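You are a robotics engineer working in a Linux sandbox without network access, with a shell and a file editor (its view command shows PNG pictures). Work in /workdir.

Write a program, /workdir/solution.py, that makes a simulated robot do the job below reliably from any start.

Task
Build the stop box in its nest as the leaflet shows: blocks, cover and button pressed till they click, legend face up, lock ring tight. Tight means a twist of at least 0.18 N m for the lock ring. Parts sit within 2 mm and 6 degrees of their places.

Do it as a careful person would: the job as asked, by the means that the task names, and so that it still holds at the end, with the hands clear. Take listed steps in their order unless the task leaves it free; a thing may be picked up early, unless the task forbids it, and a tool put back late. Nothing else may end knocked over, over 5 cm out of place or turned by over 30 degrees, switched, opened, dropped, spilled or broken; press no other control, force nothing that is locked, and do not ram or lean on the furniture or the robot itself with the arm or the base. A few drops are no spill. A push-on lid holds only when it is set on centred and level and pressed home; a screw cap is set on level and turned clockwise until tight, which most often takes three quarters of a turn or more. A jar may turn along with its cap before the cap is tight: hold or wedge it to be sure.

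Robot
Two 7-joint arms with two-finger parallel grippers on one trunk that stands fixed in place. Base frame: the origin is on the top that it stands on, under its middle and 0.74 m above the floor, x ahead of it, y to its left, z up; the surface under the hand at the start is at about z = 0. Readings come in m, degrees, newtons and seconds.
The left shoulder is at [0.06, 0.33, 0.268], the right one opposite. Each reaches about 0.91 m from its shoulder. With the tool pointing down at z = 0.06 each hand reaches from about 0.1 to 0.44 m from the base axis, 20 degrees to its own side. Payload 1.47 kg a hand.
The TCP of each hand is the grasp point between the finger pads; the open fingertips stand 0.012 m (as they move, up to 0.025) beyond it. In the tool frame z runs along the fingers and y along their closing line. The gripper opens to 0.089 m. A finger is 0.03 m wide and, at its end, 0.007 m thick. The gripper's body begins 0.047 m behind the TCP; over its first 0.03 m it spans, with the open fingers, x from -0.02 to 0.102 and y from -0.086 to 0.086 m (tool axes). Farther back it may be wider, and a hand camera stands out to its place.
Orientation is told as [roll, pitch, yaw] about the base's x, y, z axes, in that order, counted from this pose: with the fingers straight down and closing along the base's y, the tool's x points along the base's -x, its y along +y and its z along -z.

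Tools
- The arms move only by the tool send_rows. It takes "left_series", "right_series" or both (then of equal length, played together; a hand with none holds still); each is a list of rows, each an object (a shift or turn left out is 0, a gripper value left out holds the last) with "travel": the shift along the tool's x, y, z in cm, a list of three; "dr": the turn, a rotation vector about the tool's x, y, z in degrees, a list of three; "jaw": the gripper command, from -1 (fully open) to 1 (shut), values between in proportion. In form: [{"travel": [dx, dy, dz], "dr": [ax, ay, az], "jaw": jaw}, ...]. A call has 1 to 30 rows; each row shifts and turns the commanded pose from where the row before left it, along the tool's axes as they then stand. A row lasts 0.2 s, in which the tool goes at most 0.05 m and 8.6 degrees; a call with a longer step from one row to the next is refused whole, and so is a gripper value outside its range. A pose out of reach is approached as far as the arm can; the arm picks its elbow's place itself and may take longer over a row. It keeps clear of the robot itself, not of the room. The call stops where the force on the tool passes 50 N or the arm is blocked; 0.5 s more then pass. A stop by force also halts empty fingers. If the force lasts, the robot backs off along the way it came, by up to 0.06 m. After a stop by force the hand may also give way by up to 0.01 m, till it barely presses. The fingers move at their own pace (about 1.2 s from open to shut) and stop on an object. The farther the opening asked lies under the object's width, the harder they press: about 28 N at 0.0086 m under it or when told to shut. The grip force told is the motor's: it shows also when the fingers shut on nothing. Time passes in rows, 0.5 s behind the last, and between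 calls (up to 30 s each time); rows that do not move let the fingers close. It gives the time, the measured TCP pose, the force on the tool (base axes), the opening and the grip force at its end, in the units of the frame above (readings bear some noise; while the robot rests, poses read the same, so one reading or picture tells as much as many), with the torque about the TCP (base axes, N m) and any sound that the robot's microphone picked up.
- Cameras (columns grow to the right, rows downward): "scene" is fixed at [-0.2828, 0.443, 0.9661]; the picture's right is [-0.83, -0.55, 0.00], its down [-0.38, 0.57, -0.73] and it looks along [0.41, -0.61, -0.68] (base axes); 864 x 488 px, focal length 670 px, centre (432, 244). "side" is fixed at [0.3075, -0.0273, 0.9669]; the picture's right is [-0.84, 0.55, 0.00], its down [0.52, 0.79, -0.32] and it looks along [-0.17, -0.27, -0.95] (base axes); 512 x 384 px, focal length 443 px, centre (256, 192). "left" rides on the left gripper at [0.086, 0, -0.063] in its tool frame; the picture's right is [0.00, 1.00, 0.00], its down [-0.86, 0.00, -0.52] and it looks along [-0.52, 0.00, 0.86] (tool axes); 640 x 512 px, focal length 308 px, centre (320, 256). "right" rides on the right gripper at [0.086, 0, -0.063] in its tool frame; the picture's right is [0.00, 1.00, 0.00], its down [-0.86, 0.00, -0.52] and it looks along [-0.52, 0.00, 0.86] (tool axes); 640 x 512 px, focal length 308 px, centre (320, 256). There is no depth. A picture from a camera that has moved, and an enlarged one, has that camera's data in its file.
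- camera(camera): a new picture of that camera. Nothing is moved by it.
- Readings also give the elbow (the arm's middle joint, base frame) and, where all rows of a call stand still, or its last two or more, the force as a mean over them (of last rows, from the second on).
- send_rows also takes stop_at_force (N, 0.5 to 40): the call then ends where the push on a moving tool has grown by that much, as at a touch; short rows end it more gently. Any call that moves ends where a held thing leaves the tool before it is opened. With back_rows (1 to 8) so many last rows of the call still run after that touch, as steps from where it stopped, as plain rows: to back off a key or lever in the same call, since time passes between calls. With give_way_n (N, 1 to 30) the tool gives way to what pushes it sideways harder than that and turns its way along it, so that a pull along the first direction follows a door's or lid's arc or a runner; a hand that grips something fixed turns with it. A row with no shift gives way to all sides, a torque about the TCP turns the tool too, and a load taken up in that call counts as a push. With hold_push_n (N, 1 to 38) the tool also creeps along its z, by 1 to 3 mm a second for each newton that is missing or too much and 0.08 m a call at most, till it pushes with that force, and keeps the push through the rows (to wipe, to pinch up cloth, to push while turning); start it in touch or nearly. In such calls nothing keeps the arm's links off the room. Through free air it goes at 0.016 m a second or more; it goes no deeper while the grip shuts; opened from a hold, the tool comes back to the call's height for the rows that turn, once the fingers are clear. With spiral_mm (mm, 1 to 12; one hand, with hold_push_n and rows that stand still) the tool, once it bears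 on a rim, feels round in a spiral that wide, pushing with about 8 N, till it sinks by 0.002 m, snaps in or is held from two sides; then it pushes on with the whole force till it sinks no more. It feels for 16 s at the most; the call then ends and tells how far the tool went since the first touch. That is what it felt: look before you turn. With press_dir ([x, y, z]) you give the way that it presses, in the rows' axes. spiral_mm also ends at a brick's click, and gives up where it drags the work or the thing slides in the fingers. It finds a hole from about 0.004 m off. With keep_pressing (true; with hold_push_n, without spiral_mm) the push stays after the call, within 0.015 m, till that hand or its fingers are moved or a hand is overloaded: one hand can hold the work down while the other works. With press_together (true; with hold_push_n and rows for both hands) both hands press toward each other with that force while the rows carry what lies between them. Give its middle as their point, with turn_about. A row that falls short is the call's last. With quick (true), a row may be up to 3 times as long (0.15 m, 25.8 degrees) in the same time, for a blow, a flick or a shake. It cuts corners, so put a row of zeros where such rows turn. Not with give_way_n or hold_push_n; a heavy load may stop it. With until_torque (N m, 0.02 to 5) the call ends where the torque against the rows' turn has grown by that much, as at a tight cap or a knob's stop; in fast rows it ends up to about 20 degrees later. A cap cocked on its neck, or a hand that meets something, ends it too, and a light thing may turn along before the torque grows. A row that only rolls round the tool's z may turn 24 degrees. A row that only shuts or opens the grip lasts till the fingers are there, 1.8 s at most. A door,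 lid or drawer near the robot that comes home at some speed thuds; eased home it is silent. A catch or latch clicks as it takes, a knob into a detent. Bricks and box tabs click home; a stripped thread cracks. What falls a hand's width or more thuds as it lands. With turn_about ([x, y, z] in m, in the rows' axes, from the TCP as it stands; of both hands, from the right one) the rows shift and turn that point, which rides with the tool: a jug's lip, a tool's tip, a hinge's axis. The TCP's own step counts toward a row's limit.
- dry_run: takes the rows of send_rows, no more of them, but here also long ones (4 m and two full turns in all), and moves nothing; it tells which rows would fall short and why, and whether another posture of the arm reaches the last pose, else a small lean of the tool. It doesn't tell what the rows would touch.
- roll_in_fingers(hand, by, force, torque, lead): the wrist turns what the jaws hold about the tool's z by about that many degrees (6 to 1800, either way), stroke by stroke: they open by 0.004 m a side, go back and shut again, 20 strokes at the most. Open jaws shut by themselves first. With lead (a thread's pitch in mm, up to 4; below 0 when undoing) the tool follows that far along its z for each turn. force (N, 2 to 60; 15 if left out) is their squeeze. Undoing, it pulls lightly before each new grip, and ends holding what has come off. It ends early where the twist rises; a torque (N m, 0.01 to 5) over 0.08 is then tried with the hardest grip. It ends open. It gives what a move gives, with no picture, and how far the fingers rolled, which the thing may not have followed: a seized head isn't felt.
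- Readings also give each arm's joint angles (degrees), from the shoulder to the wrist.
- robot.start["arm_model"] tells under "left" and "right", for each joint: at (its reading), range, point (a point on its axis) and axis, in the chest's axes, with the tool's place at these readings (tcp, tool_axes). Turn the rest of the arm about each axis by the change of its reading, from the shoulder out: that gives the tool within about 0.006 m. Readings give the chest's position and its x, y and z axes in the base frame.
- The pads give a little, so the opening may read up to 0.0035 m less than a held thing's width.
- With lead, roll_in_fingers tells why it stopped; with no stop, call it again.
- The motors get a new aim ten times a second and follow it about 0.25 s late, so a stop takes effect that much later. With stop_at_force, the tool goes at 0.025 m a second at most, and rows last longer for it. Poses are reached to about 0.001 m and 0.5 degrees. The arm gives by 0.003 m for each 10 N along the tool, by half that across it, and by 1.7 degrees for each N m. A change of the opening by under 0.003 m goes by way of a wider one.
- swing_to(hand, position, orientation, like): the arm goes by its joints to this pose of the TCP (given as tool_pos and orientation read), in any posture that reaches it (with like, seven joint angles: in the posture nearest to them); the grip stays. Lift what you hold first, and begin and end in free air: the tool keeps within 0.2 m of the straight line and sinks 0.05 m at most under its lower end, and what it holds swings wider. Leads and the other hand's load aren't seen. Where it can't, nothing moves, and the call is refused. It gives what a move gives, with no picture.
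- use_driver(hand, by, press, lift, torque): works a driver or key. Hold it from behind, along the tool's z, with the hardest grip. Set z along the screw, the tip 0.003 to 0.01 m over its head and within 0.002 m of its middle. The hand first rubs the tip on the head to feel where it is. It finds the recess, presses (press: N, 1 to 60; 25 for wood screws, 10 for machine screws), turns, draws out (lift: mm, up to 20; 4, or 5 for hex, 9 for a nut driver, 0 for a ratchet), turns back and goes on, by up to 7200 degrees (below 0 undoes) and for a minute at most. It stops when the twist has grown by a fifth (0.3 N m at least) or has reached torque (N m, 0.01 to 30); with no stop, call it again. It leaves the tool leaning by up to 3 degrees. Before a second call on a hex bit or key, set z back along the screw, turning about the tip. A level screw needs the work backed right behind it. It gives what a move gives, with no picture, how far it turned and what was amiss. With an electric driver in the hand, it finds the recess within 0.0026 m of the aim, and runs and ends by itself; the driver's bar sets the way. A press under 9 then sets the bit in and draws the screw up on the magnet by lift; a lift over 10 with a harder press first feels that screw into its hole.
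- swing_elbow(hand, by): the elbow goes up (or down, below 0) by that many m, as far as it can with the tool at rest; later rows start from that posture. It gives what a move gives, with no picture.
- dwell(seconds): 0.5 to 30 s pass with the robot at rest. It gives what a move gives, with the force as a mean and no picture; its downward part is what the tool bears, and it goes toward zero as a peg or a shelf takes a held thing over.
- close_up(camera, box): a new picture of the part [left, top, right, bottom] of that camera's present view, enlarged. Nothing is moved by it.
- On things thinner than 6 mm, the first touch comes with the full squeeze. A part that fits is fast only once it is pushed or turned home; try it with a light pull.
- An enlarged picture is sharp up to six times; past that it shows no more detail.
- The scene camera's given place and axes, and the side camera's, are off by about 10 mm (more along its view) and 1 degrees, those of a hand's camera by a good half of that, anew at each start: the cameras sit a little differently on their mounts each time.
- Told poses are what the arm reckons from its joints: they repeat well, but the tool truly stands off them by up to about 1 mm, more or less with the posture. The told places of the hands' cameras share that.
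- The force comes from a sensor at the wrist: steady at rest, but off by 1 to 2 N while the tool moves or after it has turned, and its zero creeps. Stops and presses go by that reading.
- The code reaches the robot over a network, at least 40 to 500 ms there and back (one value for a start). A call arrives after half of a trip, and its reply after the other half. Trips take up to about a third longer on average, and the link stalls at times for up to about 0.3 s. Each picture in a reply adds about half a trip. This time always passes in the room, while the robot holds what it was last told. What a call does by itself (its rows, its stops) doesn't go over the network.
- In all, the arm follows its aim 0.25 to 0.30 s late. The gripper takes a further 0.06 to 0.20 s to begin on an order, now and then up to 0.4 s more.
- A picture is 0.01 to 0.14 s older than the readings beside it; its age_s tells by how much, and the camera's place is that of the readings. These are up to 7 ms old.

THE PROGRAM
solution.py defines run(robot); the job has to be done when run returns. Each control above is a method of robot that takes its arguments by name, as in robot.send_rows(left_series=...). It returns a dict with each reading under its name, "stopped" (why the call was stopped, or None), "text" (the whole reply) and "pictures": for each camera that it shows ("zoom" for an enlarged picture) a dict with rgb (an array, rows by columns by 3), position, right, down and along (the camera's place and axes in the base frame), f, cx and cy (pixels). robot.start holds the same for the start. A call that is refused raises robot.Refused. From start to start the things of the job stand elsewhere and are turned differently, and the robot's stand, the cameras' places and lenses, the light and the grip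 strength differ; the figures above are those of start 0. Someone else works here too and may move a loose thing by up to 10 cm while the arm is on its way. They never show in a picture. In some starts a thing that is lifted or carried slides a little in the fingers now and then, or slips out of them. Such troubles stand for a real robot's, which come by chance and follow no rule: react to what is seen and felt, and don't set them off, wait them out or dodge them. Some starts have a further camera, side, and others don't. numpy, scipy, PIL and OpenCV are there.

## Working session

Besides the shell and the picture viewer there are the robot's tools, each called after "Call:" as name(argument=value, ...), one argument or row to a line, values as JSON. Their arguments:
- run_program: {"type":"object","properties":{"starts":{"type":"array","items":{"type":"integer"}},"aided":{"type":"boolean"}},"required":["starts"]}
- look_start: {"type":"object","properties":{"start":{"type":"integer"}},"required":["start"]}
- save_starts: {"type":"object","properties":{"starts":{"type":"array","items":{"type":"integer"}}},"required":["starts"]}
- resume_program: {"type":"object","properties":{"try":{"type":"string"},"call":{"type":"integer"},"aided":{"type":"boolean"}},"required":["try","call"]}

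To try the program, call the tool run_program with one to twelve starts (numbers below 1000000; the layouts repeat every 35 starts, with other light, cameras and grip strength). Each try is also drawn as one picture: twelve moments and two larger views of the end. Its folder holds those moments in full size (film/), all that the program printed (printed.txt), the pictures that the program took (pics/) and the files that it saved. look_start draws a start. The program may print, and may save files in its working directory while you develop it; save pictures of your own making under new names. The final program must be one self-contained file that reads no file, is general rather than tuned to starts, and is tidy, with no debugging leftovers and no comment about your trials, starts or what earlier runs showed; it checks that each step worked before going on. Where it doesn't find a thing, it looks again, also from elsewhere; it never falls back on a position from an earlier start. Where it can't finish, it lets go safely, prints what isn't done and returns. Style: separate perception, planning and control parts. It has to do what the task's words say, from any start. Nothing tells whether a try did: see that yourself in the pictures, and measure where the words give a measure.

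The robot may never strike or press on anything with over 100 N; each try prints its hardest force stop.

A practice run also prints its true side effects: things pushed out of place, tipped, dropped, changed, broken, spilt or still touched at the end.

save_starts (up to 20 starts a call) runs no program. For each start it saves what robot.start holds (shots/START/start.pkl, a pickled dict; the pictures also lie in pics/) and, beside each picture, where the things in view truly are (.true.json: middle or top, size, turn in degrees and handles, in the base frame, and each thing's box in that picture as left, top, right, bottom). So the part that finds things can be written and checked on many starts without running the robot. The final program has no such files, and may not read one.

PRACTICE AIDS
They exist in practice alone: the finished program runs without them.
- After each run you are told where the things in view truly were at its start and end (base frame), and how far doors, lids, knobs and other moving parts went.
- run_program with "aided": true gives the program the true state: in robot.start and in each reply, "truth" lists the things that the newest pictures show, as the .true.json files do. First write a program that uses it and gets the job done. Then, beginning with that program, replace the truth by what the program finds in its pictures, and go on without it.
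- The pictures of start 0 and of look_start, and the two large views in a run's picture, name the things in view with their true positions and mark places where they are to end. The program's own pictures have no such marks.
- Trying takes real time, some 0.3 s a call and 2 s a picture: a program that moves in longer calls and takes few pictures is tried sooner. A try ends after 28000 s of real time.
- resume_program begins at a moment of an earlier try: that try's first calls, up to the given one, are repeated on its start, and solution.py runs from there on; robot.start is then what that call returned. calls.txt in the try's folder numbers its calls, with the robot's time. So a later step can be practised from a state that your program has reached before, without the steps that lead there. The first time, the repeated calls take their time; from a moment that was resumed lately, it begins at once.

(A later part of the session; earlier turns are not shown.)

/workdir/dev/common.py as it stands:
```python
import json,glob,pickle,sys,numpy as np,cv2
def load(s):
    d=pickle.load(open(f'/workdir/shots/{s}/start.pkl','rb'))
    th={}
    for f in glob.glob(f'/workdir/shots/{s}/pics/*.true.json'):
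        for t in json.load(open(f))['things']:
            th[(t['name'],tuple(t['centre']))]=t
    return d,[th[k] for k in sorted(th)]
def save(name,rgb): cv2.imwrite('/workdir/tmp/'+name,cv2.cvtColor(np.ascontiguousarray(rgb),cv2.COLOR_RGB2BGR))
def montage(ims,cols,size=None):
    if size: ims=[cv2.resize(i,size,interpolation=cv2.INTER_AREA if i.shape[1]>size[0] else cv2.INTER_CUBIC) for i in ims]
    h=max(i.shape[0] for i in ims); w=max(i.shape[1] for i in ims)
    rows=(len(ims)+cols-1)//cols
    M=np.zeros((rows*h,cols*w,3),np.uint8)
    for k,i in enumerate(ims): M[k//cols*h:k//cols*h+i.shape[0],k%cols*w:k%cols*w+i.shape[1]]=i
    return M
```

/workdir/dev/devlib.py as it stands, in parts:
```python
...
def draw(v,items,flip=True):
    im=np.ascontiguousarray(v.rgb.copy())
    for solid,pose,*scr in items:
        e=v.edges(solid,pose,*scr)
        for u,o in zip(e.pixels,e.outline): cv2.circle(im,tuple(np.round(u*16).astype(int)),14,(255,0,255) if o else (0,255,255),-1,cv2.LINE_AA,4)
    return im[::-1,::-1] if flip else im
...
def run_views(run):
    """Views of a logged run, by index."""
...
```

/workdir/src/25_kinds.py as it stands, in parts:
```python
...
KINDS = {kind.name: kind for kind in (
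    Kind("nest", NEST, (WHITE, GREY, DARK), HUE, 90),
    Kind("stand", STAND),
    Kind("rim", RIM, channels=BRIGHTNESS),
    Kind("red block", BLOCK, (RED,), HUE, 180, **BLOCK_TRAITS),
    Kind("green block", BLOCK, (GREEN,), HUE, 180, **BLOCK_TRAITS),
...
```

```bash
cd /workdir && cat > dev/lg.sh <<'EOF'
#!/bin/bash
# lg.sh run [pattern-from] [lines]: condensed log
f=/workdir/runs/$1/log.txt
grep -v "option\|  marks\|^thing\|^view\|^settle" $f | sed 's/stopped in row \([0-9]*\) ([a-z]* hand): \(.\{22\}\).*/STOP \2/; s/  */ /g; s/ r send_/ /; s/ tz [-0-9.]*//' | awk -v p="$2" -v n="${3:-60}" '($0 ~ p || on){on=1; if(c++<n) print}' | cut -c1-170
EOF
chmod +x dev/lg.sh; dev/lg.sh 032_start3 "^STEP red" 95
```

```text
STEP red block
GRASP red block right [ 416.11 -138.36 0. 36. ] lean 0 tool [ 403.46 -120.96 42.2 126. ] tilt 31 12 28 False cost 11
 46.8  4 [ 282.6 -116.8 149.8 -89.9] F [2.3 4.4 0.5] gap 88.9 0.2 J [-26 2 156 133]
 48.7  1 [ 282.8 -116.6 149.8 -89.9] F [2.3 4.4 0.6] gap 28.5 0.1 J [-26 2 155 133]
 53.3 r swing 0 [ 403.7 -120.7 150.1 126. ] F [ 0.9 3.6 -0.6] gap 28.5 0.1 J [ -2 -1 136 -57]
 54.8  3 [ 403.5 -121.4 97.2 125.8] F [ 0.9 3.2 -0.1] gap 28.5 0.0 J [ 4 -1 138 -51]
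fit red block [ 0.24 0.23 -0. -0. 0. -0.8 ] 1.0
truth red block err [-0.65 -1.13 -0. ] yaw 0.2 tilt 0 lean 0.0 [0.0, 0.044]
 56.6  1 [ 407.1 -128.6 97.4 128.5] F [ 0.8 3.2 -0.2] gap 28.5 0.1 J [ 3 -2 140 -53]
 59.5  11 [ 406.9 -128.8 42.1 128.4] F [0. 0. 0.] gap 28.5 0.1 J [ 12 -3 140 -46]
 60.8  1 [ 406.9 -129. 41.9 128.4] F [ 0. -0.1 -0.1] gap 12.1 22.7 J [ 12 -3 140 -46]
 62.3  4 [ 407.1 -129. 97. 128.4] F [ 0.2 -0.3 -0.4] gap 12.1 22.6 J [ 3 -1 140 -53]
 63.8  3 [ 406.9 -128.7 149.9 128.5] F [-0.2 -0.4 -0.4] gap 12.1 23.1 J [ -4 0 138 -60]
 64.9 r swing 0 [ 316.7 -129.3 149.9 128.5] F [ 0. 0.2 -0.1] gap 12.1 22.9 J [-15 2 148 -52]
 67.4 r swing 0 [362.2 88.6 149.6 39.7] F [2.5 1.7 0.2] gap 12.1 22.5 J [40 0 72 11]
 68.9  3 [362.1 88.2 86.4 39.8] F [ 2.5 1.8 -0.1] gap 12.1 23.1 J [44 0 77 10]
 71.3  8 [362.2 88. 49.9 39.8] F [ 0. 0. -0.3] gap 12.1 22.5 J [47 0 78 10]
 73.3  8 [362.4 88.1 41.9 39.8] F [ 0. -0.1 0.4] gap 12.1 22.9 J [47 0 78 10] STOP the force on the tool 
 74.6  1 [362.4 88.1 41.8 39.8] F [ 0.1 -0.1 0.1] gap 28.1 0.1 J [47 0 78 10]
PUT ASIDE [352.36 79.54 0. -50.1 ] lean 0 True
 76.1  4 [361.9 87.9 96.7 39.8] F [ 0. 0.1 -0.6] gap 28.1 0.1 J [43 1 77 10]
GRASP red block right [352.36 79.54 0. -50.1 ] lean 0 tool [347.87 84.91 54.36 129.9 ] tilt 0 34 49 True cost -15
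 77.8  3 [362.8 88. 150.5 39.8] F [ 0.3 0.1 -0.3] gap 28.1 0.1 J [40 1 72 11]
 79.1  1 [362.7 88.1 150.4 39.8] F [ 0.1 -0.3 -0.1] gap 49.1 0.1 J [40 1 72 11]
 81.7 r swing 0 [347.4 84.5 150. 129.9] F [-1.4 -2.9 0.2] gap 49.1 0.0 J [ 12 4 116 -74]
 83.0  2 [348.1 85.4 109.2 129.8] F [-1.5 -2.5 0.3] gap 49.1 0.0 J [ 16 4 118 -74]
fit red block [ 0.2 0.72 -0. -0. 0. 0.34] 1.0
truth red block err [ 0.57 -0.74 -0. ] yaw 0.2 tilt 0 lean 0.0 [0.0, 0.044]
 84.7  1 [348.8 84.7 109.5 130.3] F [-1.5 -2.7 0.2] gap 49.1 0.1 J [ 15 4 118 -74]
 87.8  12 [347.9 84.4 54.2 130.3] F [0. 0. 0.] gap 49.1 0.1 J [ 22 4 120 -74]
 89.4  1 [347.9 84.3 54.4 130.3] F [-0.1 0. 0.2] gap 33.9 20.7 J [ 21 4 120 -74]
 90.9  4 [347.3 84.7 108.9 130.3] F [ 0. -0.1 -0.4] gap 33.9 20.6 J [ 15 5 118 -74]
 92.1  2 [347.3 84.5 149.6 130.3] F [ 0.1 -0.1 -0.4] gap 33.9 21.1 J [ 12 5 116 -74]
FAULT red block [347.3 84.5 149.6 130.3]
 93.4  3 [335.3 96.2 153. 130.6] F [ 0.6 -0.1 -0.1] gap 40.2 0.1 J [ 19 3 103 -72] heard: thud
 94.3  1 [335.8 96. 152.9 130.5] F [ 0.3 -0.4 -0.1] gap 40.2 0.0 J [ 19 3 103 -72]
 95.3  1 [335.8 96. 153. 130.5] F [ 0.4 -0.3 -0.1] gap 40.2 0.2 J [ 19 3 103 -72]
 96.8  1 [335.8 96. 153. 130.5] F [ 0.3 -0.3 -0.1] gap 0.0 18.3 J [ 19 3 103 -72]
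 97.7  1 [335.9 96. 153.1 130.5] F [ 0.3 -0.3 -0.1] gap 0.0 17.7 J [ 19 3 103 -72]
 99.2  1 [335.9 96. 153. 130.5] F [ 0.3 -0.2 0. ] gap 37.8 0.1 J [ 19 3 103 -72]
SLIPPED red block
MISHAP the red block slipped out of the fingers
LEAD red block [337.77 85.66 15. ]
 101.2  1 [335.9 96. 153. 130.5] F [ 0.2 -0.3 -0.1] gap 88.9 0.0 J [ 19 3 103 -72]
 106.0 r swing 0 [331.3 96.4 150.4 -60.1] F [0.8 3. 0.2] gap 88.9 0.1 J [ 14 -2 111 125]
 107.3  2 [331.6 96.6 104.5 -60.1] F [0.8 3. 0.2] gap 88.9 0.0 J [ 18 -1 114 126]
 108.8  2 [331. 95.8 149.2 -60.1] F [0.4 2.9 0.1] gap 88.9 0.0 J [ 14 -1 112 125]
 112.2 r swing 0 [331.7 74.8 149.8 60.1] F [1.2 3. 0.7] gap 88.9 0.1 J [ 4 10 128 -4]
 113.5  2 [331.5 74.6 103.8 60.1] F [1. 2.4 0.7] gap 88.9 0.0 J [ 9 10 131 -2]
 115.0  2 [331.1 74.6 149.8 60.1] F [1. 2.9 0.3] gap 88.9 0.1 J [ 4 10 129 -4]
 118.4 r swing 0 [350.5 85.8 150.5 180. ] F [-0.7 -2.8 0. ] gap 88.9 0.1 J [ 15 -1 110 -132]
 119.7  2 [350.1 86.2 104.4 179.9] F [-1.2 -3. 0.2] gap 88.9 0.0 J [ 19 0 113 -132]
locate red block 1.91 1.85 flat 1.77 [352.18 79.59 22.88] lean 0.1
truth red block err [ 0.27 -0.48 0. ] yaw 0.5 tilt 0 lean 0.0 [0.0, 0.044]
GRASP red block right [352.27 79.52 0. -44.53] lean 0 tool [347.28 84.43 54.36 135.47] tilt 0 34 49 True cost -15
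 122.3  2 [350. 85.2 149.8 179.9] F [-1.1 -3. -0.5] gap 88.9 0.1 J [ 15 0 110 -131]
 123.8  1 [350.4 85.6 150.3 180. ] F [-1. -2.9 -0.2] gap 48.8 0.2 J [ 15 0 110 -131]
 125.8 r swing 0 [346.9 84.6 150.4 135.3] F [-0.3 -0.3 -0.1] gap 48.8 0.1 J [ 12 1 116 -80]
 127.1  2 [347.5 84.2 109.8 135.4] F [-0.3 -0.2 0.1] gap 48.8 0.1 J [ 15 2 118 -80]
fit red block [-0.32 -0.32 0. 0. 0. -0.12] 1.0
truth red block err [-0.05 -0.79 0. ] yaw 0.4 tilt 0 lean 0.0 [0.0, 0.044]
 128.7  1 [347.4 84. 109.8 135.4] F [-0.3 -0.3 0.1] gap 48.8 0.0 J [ 15 2 118 -80]
 131.8  12 [347. 84.1 54. 135.4] F [0.1 0. 0.1] gap 48.8 0.0 J [ 21 2 120 -79]
 133.1  1 [347. 84.1 54.3 135.4] F [-0.2 -0.1 0.5] gap 33.9 21.3 J [ 21 2 120 -79]
 134.6  4 [346.9 84.1 109. 135.4] F [ 0.2 0. -0.2] gap 33.9 21.1 J [ 15 3 118 -79]
 135.8  2 [346.9 84.1 149.4 135.4] F [ 0. 0.3 -0.6] gap 33.9 21.2 J [ 12 3 116 -80]
 141.0 r swing 0 [ 283.1 -105.9 149.4 -90. ] F [ 1. 2. -0.2] gap 33.9 21.2 J [-24 3 154 134]
 142.2  1 [ 282.9 -106.5 127.5 -89.9] F [ 1.1 2.4 -0.1] gap 33.9 20.9 J [-22 4 156 134]
 143.7  4 [ 283.2 -106.5 111.9 -89.9] F [ 0. -0.1 0. ] gap 33.9 21.7 J [-19 4 157 134]
fit red block [-0.02 0.02 3.44 0.07 -0.01 -0.02] 0.99
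fit rim [-0.18 -0.11 0. 0. 0. -0.11] 1.0
truth red block err [ 0.27 -0.54 1.16] yaw 0.1 tilt 0 lean 0.2 [0.053, 0.098]
 144.9  1 [ 283.3 -106.4 112.1 -89.9] F [ 0. -0.1 -0.1] gap 33.9 21.4 J [-19 4 157 134]
 150.6  24 [ 282.8 -106.7 68.5 -89.9] F [ 0.1 -0.1 0.8] gap 33.9 20.8 J [-12 5 160 134] heard: snap STOP the force on the tool 
insert [0 0] short by 0.8
 151.9  1 [ 282.8 -106.7 68.5 -89.9] F [0.2 0. 0. ] gap 44.1 0.0 J [-12 5 160 134]
 153.4  4 [ 282.8 -106.4 126.6 -89.9] F [-0.4 -0.1 0.1] gap 44.1 0.1 J [-22 5 156 133]
truth red block err [-0.05 -0.34 0. ] yaw -0.1 tilt 0 lean 0.0 [0.01, 0.054]
fit red block [ 0.08 -0.4 0.47 -0. 0. 0.22] 1.0
STEP green block
GRASP green block right [192.03 44.6 0. 171. ] lean 0 tool [198.94 43.51 54.36 -9. ] tilt 0 34 49 True cost -15
 154.7  1 [ 283.3 -106.8 150.3 -89.9] F [ 0.4 0. -0.1] gap 44.1 0.0 J [-25 5 154 133]
 155.8  1 [ 283.3 -106.3 150.5 -89.9] F [ 0.1 -0.1 -0.1] gap 49.1 0.1 J [-24 5 154 133]
 157.8 r swing 0 [198.7 43.8 149.5 -9. ] F [0.6 1.5 0.4] gap 49.1 0.0 J [ -7 4 139 78]
 159.1  2 [198.8 43.8 109.6 -9. ] F [0.9 1.7 0.3] gap 49.1 0.0 J [ -3 4 142 79]
fit green block [ 0.38 -0.36 -0. -0. -0. -1.39] 1.0
truth green block err [ 0.41 -0.76 -0. ] yaw -0.4 tilt 0 lean 0.0 [0.0, 0.044]
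 160.7  1 [197.3 43.2 109.3 -6.6] F [1. 1.8 0.2] gap 49.1 0.1 J [ -3 4 142 76]
 163.8  12 [196.9 43.6 54.5 -6.6] F [-0.1 -0.1 0.2] gap 49.1 0.1 J [ 5 5 144 77]
 165.3  1 [196.8 43.4 54.3 -6.6] F [ 0. -0.1 0.4] gap 33.9 20.2 J [ 5 5 144 77]
 166.8  4 [197.1 43.5 109.1 -6.6] F [ 0. 0. -0.1] gap 33.9 21.5 J [ -3 5 142 76]
 168.0  2 [197.4 43.3 150.1 -6.6] F [ 0. -0.2 -0.4] gap 33.9 20.3 J [ -8 6 139 76]
 170.0 r swing 0 [ 282.7 -122.2 149.2 -90. ] F [-0.9 -2.3 -0.2] gap 33.9 20.1 J [-27 3 156 132]
 171.1  1 [ 282.8 -122.1 127.4 -90. ] F [-1. -1.7 -0.5] gap 33.9 20.5 J [-24 3 158 132]
 172.4  3 [ 282.4 -122.1 112.1 -90. ] F [0.2 0.2 0.1] gap 33.9 20.4 J [-22 3 159 132]
```

```bash
cd /workdir && grep -n -E "FAULT|SLIPPED|LEAD|^locate|option|^truth" runs/032_start21/log.txt | awk '/FAULT legend/{on=1} on' | cut -c1-150 | head -40; grep -n "^view" runs/032_start21/log.txt | tail -42 | head -8
```

```text
553:FAULT legend [ 333.8 -365.4  128.9    0.1]
560:SLIPPED legend
562:LEAD legend [ 333.   -365.92   63.45]
570:   option share 0.27 iou 0.42 sunk 0.0 lean 152
571:   option share 0.24 iou 0.42 sunk 0.0 lean 23
572:   option share 0.25 iou 0.41 sunk 0.0 lean 154
573:   option share 0.06 iou 0.11 sunk 0.0 lean 2
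574:   option share 0.37 iou 0.43 sunk 0.0 lean 4
576:   option share 0.94 iou 0.44 sunk 0.0 lean 161
578:   option share 0.00 iou 0.40 sunk 0.0 lean 180
579:locate legend 1.38 0.80 flat 0.40 [ 334.35 -365.14   72.85] lean 160.5
586:LEAD legend [ 513.2  -384.43   83.  ]
595:   option share 0.43 iou 0.57 sunk 0.0 lean 131
596:   option share 0.42 iou 0.57 sunk 0.0 lean 136
597:   option share 0.43 iou 0.57 sunk 0.0 lean 129
598:   option share 0.00 iou 0.00 sunk 0.0 lean 0
599:   option share 0.00 iou 0.00 sunk 0.0 lean 0
601:   option share 0.44 iou 0.57 sunk 0.0 lean 51
603:   option share 0.22 iou 0.15 sunk 0.0 lean 90
604:locate legend 1.00 1.00 flat 0.36 [ 533.44 -357.56   49.12] lean 130.6
605:LEAD legend [ -22.98 -515.34   83.  ]
610:   option share 0.04 iou 0.00 sunk 0.0 lean 5
611:   option share 0.01 iou 0.00 sunk 0.0 lean 20
612:   option share 0.04 iou 0.00 sunk 0.0 lean 23
613:   option share 0.00 iou 0.00 sunk 0.0 lean 0
614:   option share 0.00 iou 0.00 sunk 0.0 lean 0
616:   option share 0.04 iou 0.00 sunk 0.0 lean 176
618:   option share 0.07 iou 0.00 sunk 0.0 lean 180
619:locate legend 0.04 0.04 flat 0.07 [ -22.85 -514.46   83.09] lean 175.9
622:LEAD legend [   1.6  -508.83  107.  ]
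630:   option share 0.06 iou 0.00 sunk 0.0 lean 4
631:   option share 0.03 iou 0.00 sunk 0.0 lean 23
632:   option share 0.06 iou 0.00 sunk 0.0 lean 21
633:   option share 0.00 iou 0.00 sunk 0.0 lean 0
634:   option share 0.00 iou 0.00 sunk 0.0 lean 0
636:   option share 0.06 iou 0.00 sunk 0.0 lean 159
638:   option share 0.00 iou 0.00 sunk 0.0 lean 180
639:locate legend 0.06 0.06 flat 0.00 [   0.45 -509.01  107.2 ] lean 159.5
648:LEAD legend [  -8.92 -194.45   79.  ]
658:   option share 0.05 iou 0.00 sunk 0.0 lean 7
647:view 71
650:view 72
652:view 73
675:view 74
678:view 75
692:view 76
694:view 77
697:view 78
```

```bash
cd /workdir && dev/lg.sh 032_start3 "^STEP green" 75 | tail -n +15; grep -n -E "^view|LEAD legend" runs/032_start21/log.txt | grep -A4 "^562"; cat > dev/sv.py <<'EOF'
from devlib import *
# sv.py run i j k ... : show views
V,get=run_views(sys.argv[1]); ims=[]
for i in map(int,sys.argv[2:]):
    v=get(i); im=draw(v,[(KINDS[n].solid,T) for n,T in v.info.get('items',[])]).copy(); cv2.putText(im,str(i),(5,20),0,.7,(255,255,255),2); ims.append(im)
save('o.png',montage(ims,3 if len(ims)!=4 else 2,(480,384) if len(ims)>2 else None))
EOF
```

```text
 171.1  1 [ 282.8 -122.1 127.4 -90. ] F [-1. -1.7 -0.5] gap 33.9 20.5 J [-24 3 158 132]
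 172.4  3 [ 282.4 -122.1 112.1 -90. ] F [0.2 0.2 0.1] gap 33.9 20.4 J [-22 3 159 132]
fit green block [-0.01 -0.05 -0.43 0.08 0.04 -0.05] 0.98
fit rim [-0.36 0.11 0. 0. -0. -0.02] 1.0
truth green block err [-0.49 0.21 0.2 ] yaw 0.1 tilt 0 lean 0.3 [0.058, 0.102]
 173.6  1 [ 282.6 -121.9 112.5 -90. ] F [0.1 0.1 0. ] gap 33.9 20.9 J [-22 3 159 132]
 179.1  26 [ 282.4 -121.7 69.4 -90. ] F [ 0.3 -0.1 -1. ] gap 33.9 20.9 J [-14 4 162 132] heard: snap STOP the force on the tool 
insert [0 0] short by 5.5
 180.0  1 [ 282.8 -122.2 72.2 -90.1] F [ 1.7 -0.5 -1.3] gap 33.9 20.7 J [-14 4 162 131]
 180.9  1 [ 282.8 -122.1 72.2 -90. ] F [ 1.1 -0.3 -0.9] gap 33.9 20.7 J [-14 4 162 132]
 182.6  6 [ 282.9 -121.1 69.1 -90. ] F [-0.2 -0.4 0.3] gap 33.9 20.8 J [-14 4 162 131] STOP the force on the tool 
insert [-0.75 0. ] short by 5.2
 183.5  1 [ 282.9 -121.5 71.6 -90. ] F [ 0. 0.2 -0.9] gap 33.9 20.8 J [-14 4 161 131]
 184.4  1 [ 282.8 -122.2 72.2 -90.4] F [ 1.7 1.5 -2.2] gap 33.9 20.5 J [-15 4 162 132]
 185.9  6 [ 282.7 -122.1 69. -90.3] F [0.4 0.7 0.6] gap 33.9 20.4 J [-14 4 162 132] STOP the force on the tool 
insert [0.75 0. ] short by 5.1
 186.9  1 [ 282.3 -122.8 71.6 -90.2] F [ 1.9 0.9 -2.2] gap 33.9 20.5 J [-15 4 162 131]
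 187.8  1 [ 282.2 -122.3 72.1 -90.2] F [ 3.2 0.1 -2. ] gap 33.9 20.2 J [-15 4 162 132]
 189.1  6 [ 282.3 -122.2 70.4 -90.2] F [ 1.6 0.1 -1.9] gap 33.9 20.8 J [-14 4 162 132] STOP the force on the tool 
insert [-0.37 0.65] short by 6.5
 190.0  1 [ 282. -122. 73.3 -90.2] F [ 3.4 0. -2.5] gap 33.9 20.5 J [-15 5 162 132]
 191.0  1 [ 282.3 -122. 73.7 -90.2] F [ 1.4 -0.1 -1.4] gap 33.9 20.4 J [-15 4 162 132]
 192.6  6 [ 282.7 -121.6 68.9 -90.2] F [-0.2 -0.4 0.9] gap 33.9 21.2 J [-14 4 162 132] STOP the force on the tool 
insert [-0.38 -0.65] short by 5.0
 193.5  1 [ 282.6 -122. 71.7 -90.2] F [ 0.4 -0.2 -1.1] gap 33.9 20.4 J [-14 5 162 132]
 194.4  1 [ 282.5 -122.3 71.9 -90.2] F [ 1.1 1.2 -0.6] gap 33.9 20.6 J [-14 4 162 132]
 195.6  6 [ 282.5 -122.2 71.4 -90.2] F [ 1.2 0.4 -1. ] gap 33.9 20.6 J [-14 5 162 132] STOP the force on the tool 
insert [0.38 0.65] short by 7.5
 196.6  1 [ 282. -122.1 74. -90.2] F [ 3.4 0. -2.5] gap 33.9 20.4 J [-15 5 162 132]
 197.5  1 [ 282.4 -122. 74.5 -89.8] F [ 0.9 0.2 -0.5] gap 33.9 20.3 J [-15 5 162 131]
 199.2  7 [ 282.6 -121.8 69.4 -89.7] F [0.1 0.2 0.5] gap 33.9 20.5 J [-14 5 162 131] STOP the force on the tool 
insert [ 0.38 -0.65] short by 5.5
 200.2  1 [ 282.3 -122.2 71.8 -89.9] F [ 1.1 2. -2.4] gap 33.9 20.8 J [-15 5 162 131]
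 201.5  3 [ 282.5 -123.5 111.8 -90.2] F [ 0.2 -0.1 -0.9] gap 33.9 20.2 J [-22 5 160 131]
 202.5  1 [ 282.7 -123.4 111.6 -90.2] F [ 0. 0.1 -1. ] gap 33.9 20.7 J [-22 5 160 131]
fit green block [-0.05 -0.14 0.09 0.1 -0.29 -0.05] 0.73
fit green block [-0.02 -0.1 0.37 0.08 -2.4 -0.09] 0.84
fit green block [ 0.54 -0.12 0.12 0.15 -3.05 -0.12] 0.83
fit rim [-0. -0.01 -0. 0. -0. 0. ] 0.02
truth green block err [-0.05 -0.41 4.62] yaw -0.1 tilt 1 lean 2.3 [0.052, 0.097]
 203.8  1 [ 281.8 -121.9 112.4 -90.2] F [-0.1 0. -0.8] gap 33.9 20.3 J [-21 7 158 134]
 208.1  25 [ 281.9 -122.2 79.2 -90.3] F [0. 0. 0.] gap 33.9 20.8 J [-15 7 160 134] STOP the force on the tool 
insert [0 0] short by 15.0
 209.0  1 [ 282.1 -122. 81.9 -90.3] F [-0.2 0.1 -1. ] gap 33.9 20.9 J [-16 7 160 134]
 209.9  1 [ 282.4 -119.4 82.5 -90.3] F [-0.3 -0.2 -0.9] gap 33.9 20.5 J [-15 7 159 134]
 212.3  11 [ 282.5 -119.8 70.2 -90.3] F [ 0. -0.4 0.2] gap 33.9 20.8 J [-13 8 160 134] STOP the force on the tool 
insert [-1.4 0. ] short by 6.0
 213.2  1 [ 282.5 -119.7 73.1 -90.3] F [ 0. -0.1 -0.8] gap 33.9 20.5 J [-13 8 160 134]
 214.1  1 [ 282.8 -120.9 74.2 -90.1] F [-1.1 2.2 -0.9] gap 33.9 20.6 J [-14 8 160 134]
 215.5  6 [ 283.1 -121.1 73. -90.1] F [-0.1 0.3 -0.6] gap 33.9 20.5 J [-13 8 160 134] STOP the force on the tool 
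insert [1.4 0. ] short by 8.8
 216.4  1 [ 282.3 -121.6 75.5 -90.1] F [ 0. 1.6 -1.6] gap 33.9 20.3 J [-14 8 160 134]
 217.3  1 [ 281.9 -121.5 76.6 -90.1] F [ 2.6 0.6 -1.6] gap 33.9 20.9 J [-14 8 160 134]
 218.5  7 [ 281.6 -121.1 76.1 -90.1] F [ 2.3 -0.8 -1.1] gap 33.9 20.3 J [-14 8 160 135] STOP the force on the tool 
insert [-0.7 1.21] short by 11.9
 219.4  1 [ 281.5 -121.5 78.3 -90.1] F [ 3.5 0. -2.4] gap 33.9 20.7 J [-15 8 160 134]
 220.3  1 [ 282.6 -121. 78.6 -90.5] F [ 2.5 -1.2 -1.7] gap 33.9 21.1 J [-14 8 159 134]
 221.9  9 [ 283. -120.9 74.7 -90.4] F [ 1.1 -0.2 -1.4] gap 33.9 20.7 J [-13 8 159 134] STOP the force on the tool 
insert [-0.7 -1.21] short by 10.5
 222.8  1 [ 283. -120.8 77.4 -90.4] F [ 0.4 -0.1 -1.2] gap 33.9 20.3 J [-14 8 159 134]
 224.0  1 [ 281.8 -121.1 78.2 -90.3] F [ 3. -0.5 -0.3] gap 33.9 20.2 J [-15 8 160 134]
562:LEAD legend [ 333.   -365.92   63.45]
565:view 53
567:view 54
569:view 55
581:view 56
```

```bash
cd /workdir/dev && python3 sv.py 032_start21 53 54 55 && cd .. && for s in 2 4 7 9 21; do echo "=== $s"; grep -E "FAULT |MISHAP|LEAD|^locate|PUT ASIDE|NO ROUTE|refused|GRASP.*False" runs/032_start$s/log.txt | awk '/FAULT legend/&&'$s'==21{exit} {print}' | sed 's/  */ /g; s/MISHAP the/M/; s/slipped out of the fingers/slipped/; s/ tool \[[^]]*\]//' | grep -v "^M .*slipped" | cut -c1-110; done
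```

```text
=== 2
FAULT red block [479. -76.9 109.7 4.8]
LEAD red block [472.72 -77.03 15. ]
locate red block 1.87 1.81 flat 1.81 [473.79 -77.64 21.92] lean 0.1
LEAD red block [ 393.01 -330.12 15. ]
locate red block 1.82 1.86 flat 1.85 [ 441.77 -279.83 22.37] lean 0.3
FAULT gland [ 332.5 -418.4 101.8 89.8]
LEAD gland [ 332.6 -410.31 24.85]
locate gland 1.08 1.03 flat 0.97 [ 300.52 -484.45 15.38] lean 100.2
LEAD gland [ 300.96 -482.3 19. ]
locate gland 1.86 1.72 flat 1.46 [ 302.7 -482.4 12.83] lean 89.7
GRASP gland right [ 287.34 -481.23 13.1 38.06] lean 90 tilt 15 33.8 49.8 False cost 13
PUT ASIDE [ 293.12 -213.4 4.59 30.01] lean 3 False
LEAD gland [ 304.01 -207.75 15. ]
locate gland 1.60 1.61 flat 1.63 [ 302.57 -207.86 10.31] lean 1.6
FAULT cover [ 333.3 -365.9 149.6 0.1]
LEAD cover [ 332.64 -365.56 62.1 ]
locate cover 1.87 1.86 flat 0.95 [ 331.97 -364.83 63.36] lean 0.3
FAULT legend [ 331.4 -366.3 150.7 -0.1]
LEAD legend [ 332.64 -365.56 63.45]
locate legend 1.82 1.25 flat 0.41 [ 337.14 -362.69 75.22] lean 23.6
GRASP legend right [ 336.6 -362.89 73.89 -38.77] lean 24 tilt 1 58 74 False cost 18
PUT ASIDE [ 351.97 -224.4 3.23 -59.9 ] lean 0 False
LEAD legend [ 351.97 -224.4 15. ]
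locate legend 2.46 1.90 flat 1.92 [ 351.16 -224.48 1.21] lean 0.8
M fingers did not get hold of the legend
LEAD legend [ 351.17 -224.63 15. ]
locate legend 2.42 1.87 flat 1.87 [ 407.52 -240.09 1.29] lean 1.2
M legend is not seen on its seat
LEAD legend [ 331.56 -364.8 63.45]
locate legend 2.01 1.42 flat 0.40 [ 331.52 -364.47 63.53] lean 3.0
GRASP button right [ 488.26 -424.24 0. 0. ] lean 0 tilt 15 39.6 55.6 False cost 8
LEAD button [ 415.78 -511.61 15. ]
locate button 1.89 1.89 flat 1.85 [ 422.6 -465.15 14.75] lean 2.9
=== 4
GRASP red block right [ 212.04 -320.96 0. 165. ] lean 0 tilt 15 34 50 False cost 5
PUT ASIDE [ 224.83 -527.66 0.1 160. ] lean 0 True
FAULT red block [ 333.9 -356. 112.4 -89.8]
LEAD red block [ 333.39 -348.76 32. ]
locate red block 1.94 1.86 flat 1.36 [ 333.36 -348.96 33.13] lean 0.3
GRASP green block right [ 417.22 -182.56 -0. 28.52] lean 0 tilt 0 12 28 False cost 1
PUT ASIDE [ 400.58 -175.86 0. 130.1 ] lean 0 True
GRASP gland right [ 465.27 -306.78 0. -81. ] lean 0 tilt 45 33.8 49.8 False cost 15
PUT ASIDE [ 392.73 -166.04 -0.28 -49.96] lean 0 True
FAULT cover [ 368.9 -501.6 149.7 -47.4]
LEAD cover [ 349.02 -517.45 15. ]
locate cover 0.10 0.11 flat 0.00 [ 343.27 -512.45 125.57] lean 161.9
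LEAD cover [ 464.52 -427.44 43. ]
locate cover 1.36 1.28 flat 0.81 [ 468.74 -417.57 21.81] lean 135.5
GRASP cover right [ 481.12 -437.17 45.44 32.32] lean 136 tilt 62 68 84 False cost 69
PUT ASIDE [ 420.77 -490.11 19.95 170.01] lean 42 False
LEAD cover [ 416.88 -511.76 15. ]
locate cover 1.84 1.84 flat 1.79 [ 423.16 -478.12 33.47] lean 0.3
FAULT ring [ 330.4 -254.4 81.9 0. ]
LEAD ring [ 329.85 -254.8 15. ]
locate ring 1.81 1.69 flat 1.69 [ 335.39 -244.65 4.82] lean 0.4
FAULT button [ 333.2 -365.4 137. -0.4]
LEAD button [ 333.12 -365.14 93. ]
locate button 1.70 1.70 flat 0.14 [ 333.08 -365.21 93.3 ] lean 0.8
=== 7
FAULT red block [ 142.6 -141.4 149.7 18. ]
LEAD red block [ 130.37 -157.07 15. ]
locate red block 2.01 1.92 flat 1.80 [ 143.15 -130.51 5.21] lean 88.9
GRASP red block right [ 163.31 -139.59 6.05 179.41] lean 90 tilt 15 34 50 False cost 21
refused 2 [188.28 -90.88 150. -80. ] [ 80.49 25.25 0. 115.03 -19.7 109.58 166.91]
PUT ASIDE [ 191.75 -111. 1.3 -80.09] lean 3 False
LEAD red block [ 191.99 -112.13 15. ]
locate red block 1.89 1.83 flat 1.83 [ 191.38 -110.92 21.45] lean 0.1
FAULT green block [ 427.4 -304.8 109.4 165.6]
LEAD green block [ 434.27 -306.91 15. ]
locate green block 1.90 1.82 flat 1.81 [ 432.98 -311.41 21.68] lean 0.2
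FAULT gland [ 332.2 -420.2 85.9 90.4]
LEAD gland [ 331.75 -410.51 24.85]
locate gland 1.14 1.14 flat 0.53 [ 333.65 -412.49 42.11] lean 48.7
GRASP gland right [ 337.85 -397.02 42.64 -83.89] lean 49 tilt 56 33.8 49.8 False cost 40
M fingers did not get hold of the gland
LEAD gland [ 331.75 -410.51 24.85]
locate gland 1.13 1.13 flat 0.58 [ 332.97 -411.39 38.42] lean 39.3
GRASP gland right [ 336.15 -395.75 36.84 -85.83] lean 39 tilt 37 26 42 False cost 37
M fingers did not get hold of the gland
LEAD gland [ 331.75 -410.51 24.85]
locate gland 1.14 1.14 flat 0.56 [ 332.99 -411.45 39.04] lean 38.4
GRASP gland right [ 336.29 -395.86 37.28 -86.89] lean 38 tilt 31 33.8 49.8 False cost 38
PUT ASIDE [ 251.92 -500.4 11.77 -69.96] lean 0 False
LEAD gland [ 256.09 -511.9 15. ]
locate gland 1.33 1.32 flat 1.48 [ 269.16 -509.89 12.97] lean 88.3
GRASP gland right [ 273.47 -495.25 17.9 -63.75] lean 88 tilt 2 20.5 36.5 False cost 57
PUT ASIDE [ 254.03 -496.94 18.31 -40.2 ] lean 90 False
LEAD gland [ 255.8 -511.99 15. ]
locate gland 1.91 1.74 flat 1.38 [ 255.01 -511.01 11.65] lean 90.5
GRASP gland right [ 239.02 -511.48 12.83 -38.66] lean 90 tilt 16 33.8 49.8 False cost 20
refused 2 [ 263.45 -145.09 150. -60. ] [ 78.31 12.61 0. 135.23 -39.56 96.69 159.12]
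PUT ASIDE [ 282.43 -153.6 4.42 -149.78] lean 3 False
LEAD gland [ 272.18 -160.29 15. ]
locate gland 1.76 1.76 flat 1.76 [ 271.59 -158.82 10.22] lean 0.1
GRASP button right [ 230.41 -372.74 0. 0. ] lean 0 tilt 15 39.6 55.6 False cost 8
PUT ASIDE [ 239.86 -511.65 -0.3 90. ] lean 0 True
FAULT button [ 239.5 -511.5 150.2 -45.1]
LEAD button [ 212.58 -501.63 15. ]
locate button 1.86 1.86 flat 1.90 [ 230.04 -509.23 13.82] lean 1.7
=== 9
M fingers did not get hold of the gland
LEAD gland [440.8 -80.06 15. ]
locate gland 1.34 1.33 flat 1.25 [ 395.18 -156.44 19.19] lean 84.1
GRASP gland right [ 381.31 -148.62 13.1 -68.69] lean 90 tilt 15 33.8 49.8 False cost 13
M fingers did not get hold of the gland
LEAD gland [ 395.4 -156.27 15. ]
locate gland 1.29 1.30 flat 1.72 [ 392.6 -155.86 13.58] lean 23.7
GRASP gland right [ 392.2 -171.23 9.01 88.09] lean 24 tilt 1 26 42 False cost 6
PUT ASIDE [ 388.98 -179.4 8.94 20.04] lean 0 False
LEAD gland [ 400.44 -175.24 15. ]
locate gland 1.31 1.31 flat 1.70 [ 403.38 -172.4 12.26] lean 26.9
GRASP gland right [ 389.14 -178.78 8.56 23.72] lean 27 tilt 1 26 42 False cost 5
PUT ASIDE [ 388.77 -180.09 8.88 20.06] lean 0 False
LEAD gland [ 400.27 -175.84 15. ]
locate gland 1.24 1.24 flat 1.21 [ 402.91 -173.49 10.46] lean 61.7
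GRASP gland right [ 387.43 -169.36 9.7 18.99] lean 62 tilt 25 33.8 49.8 False cost 23
LEAD gland [ 421.62 -166.76 15. ]
locate gland 1.72 1.72 flat 1.72 [422.05 -99.37 10.01] lean 0.2
FAULT gland [ 430.5 -103.4 149.9 160.1]
LEAD gland [ 403.64 -112.67 15. ]
locate gland 0.75 0.74 flat 0.46 [352.3 -50.04 13.49] lean 72.8
LEAD gland [ 379.9 -261.8 19. ]
locate gland 1.72 1.72 flat 1.68 [ 381.09 -263.47 9.51] lean 0.5
GRASP gland right [ 370.57 -269.73 -0. 30.62] lean 0 tilt 0 26 42 False cost 14
PUT ASIDE [ 388.74 -179.93 -0.1 20.2 ] lean 0 True
FAULT cover [ 449.9 -286.3 149.9 -154.4]
LEAD cover [ 435.33 -266.07 15. ]
locate cover 1.65 1.54 flat 1.51 [ 447.98 -289.22 32.22] lean 0.7
FAULT legend [357.1 -59.6 89.1 -0. ]
LEAD legend [357.76 -59.83 15. ]
locate legend 2.32 1.84 flat 1.16 [336.27 -35.98 12.83] lean 22.9
GRASP legend right [336.61 -36.43 11.49 -83.87] lean 23 tilt 16 58 74 False cost 17
LEAD legend [240.22 -15.95 15. ]
locate legend 2.31 1.92 flat 1.90 [250.22 -16.78 0.98] lean 0.4
GRASP ring right [ 224.28 -450.19 -0. 0. ] lean 0 tilt 0 32.8 48.8 False cost 4
PUT ASIDE [ 240.1 -511.81 -0.21 -100.1 ] lean 0 True
FAULT ring [ 333.2 -365. 124. -0. ]
LEAD ring [ 333.06 -364.93 79. ]
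locate ring 1.55 1.43 flat 0.08 [ 332.91 -364.7 78.73] lean 0.3
=== 21
FAULT red block [289.7 -81.7 109.3 147.1]
LEAD red block [295.98 -85.4 15. ]
locate red block 1.72 1.63 flat 1.49 [295.59 -85.19 20.79] lean 0.3
FAULT green block [ 333.5 -372.1 112.4 -89.9]
LEAD green block [ 333.35 -365.39 32. ]
locate green block 1.90 1.76 flat 1.19 [ 333.5 -365.22 32.87] lean 0.2
GRASP red block right [ 209.78 -402.53 -0. 24. ] lean 0 tilt 15 12 28 False cost 5
LEAD red block [ 209.18 -404.1 15. ]
locate red block 1.86 1.79 flat 1.69 [ 209.69 -405.08 23.14] lean 0.3
GRASP red block right [ 209.54 -405.17 0. -150.22] lean 0 tilt 15 12 28 False cost 5
LEAD red block [ 336.07 -527.9 15. ]
locate red block 1.86 1.80 flat 1.80 [ 336.35 -528.35 22.45] lean 0.1
FAULT cover [ 281. -230.7 149.5 17.8]
LEAD cover [ 294.82 -221.21 15. ]
locate cover 1.23 0.97 flat 0.91 [ 228.12 -307.17 24.45] lean 118.6
LEAD cover [ 231.17 -303.73 15. ]
locate cover 1.85 1.83 flat 1.83 [ 231.65 -302.86 33.16] lean 0.4
GRASP cover right [ 231.71 -302.91 0. 46.43] lean 0 tilt 15 68 84 False cost 6
PUT ASIDE [ 288.02 -223.68 9.1 -69.8 ] lean 0 True
LEAD cover [ 287.96 -223.7 15. ]
locate cover 1.90 1.85 flat 1.85 [ 287.05 -224.18 33.08] lean 0.3
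```

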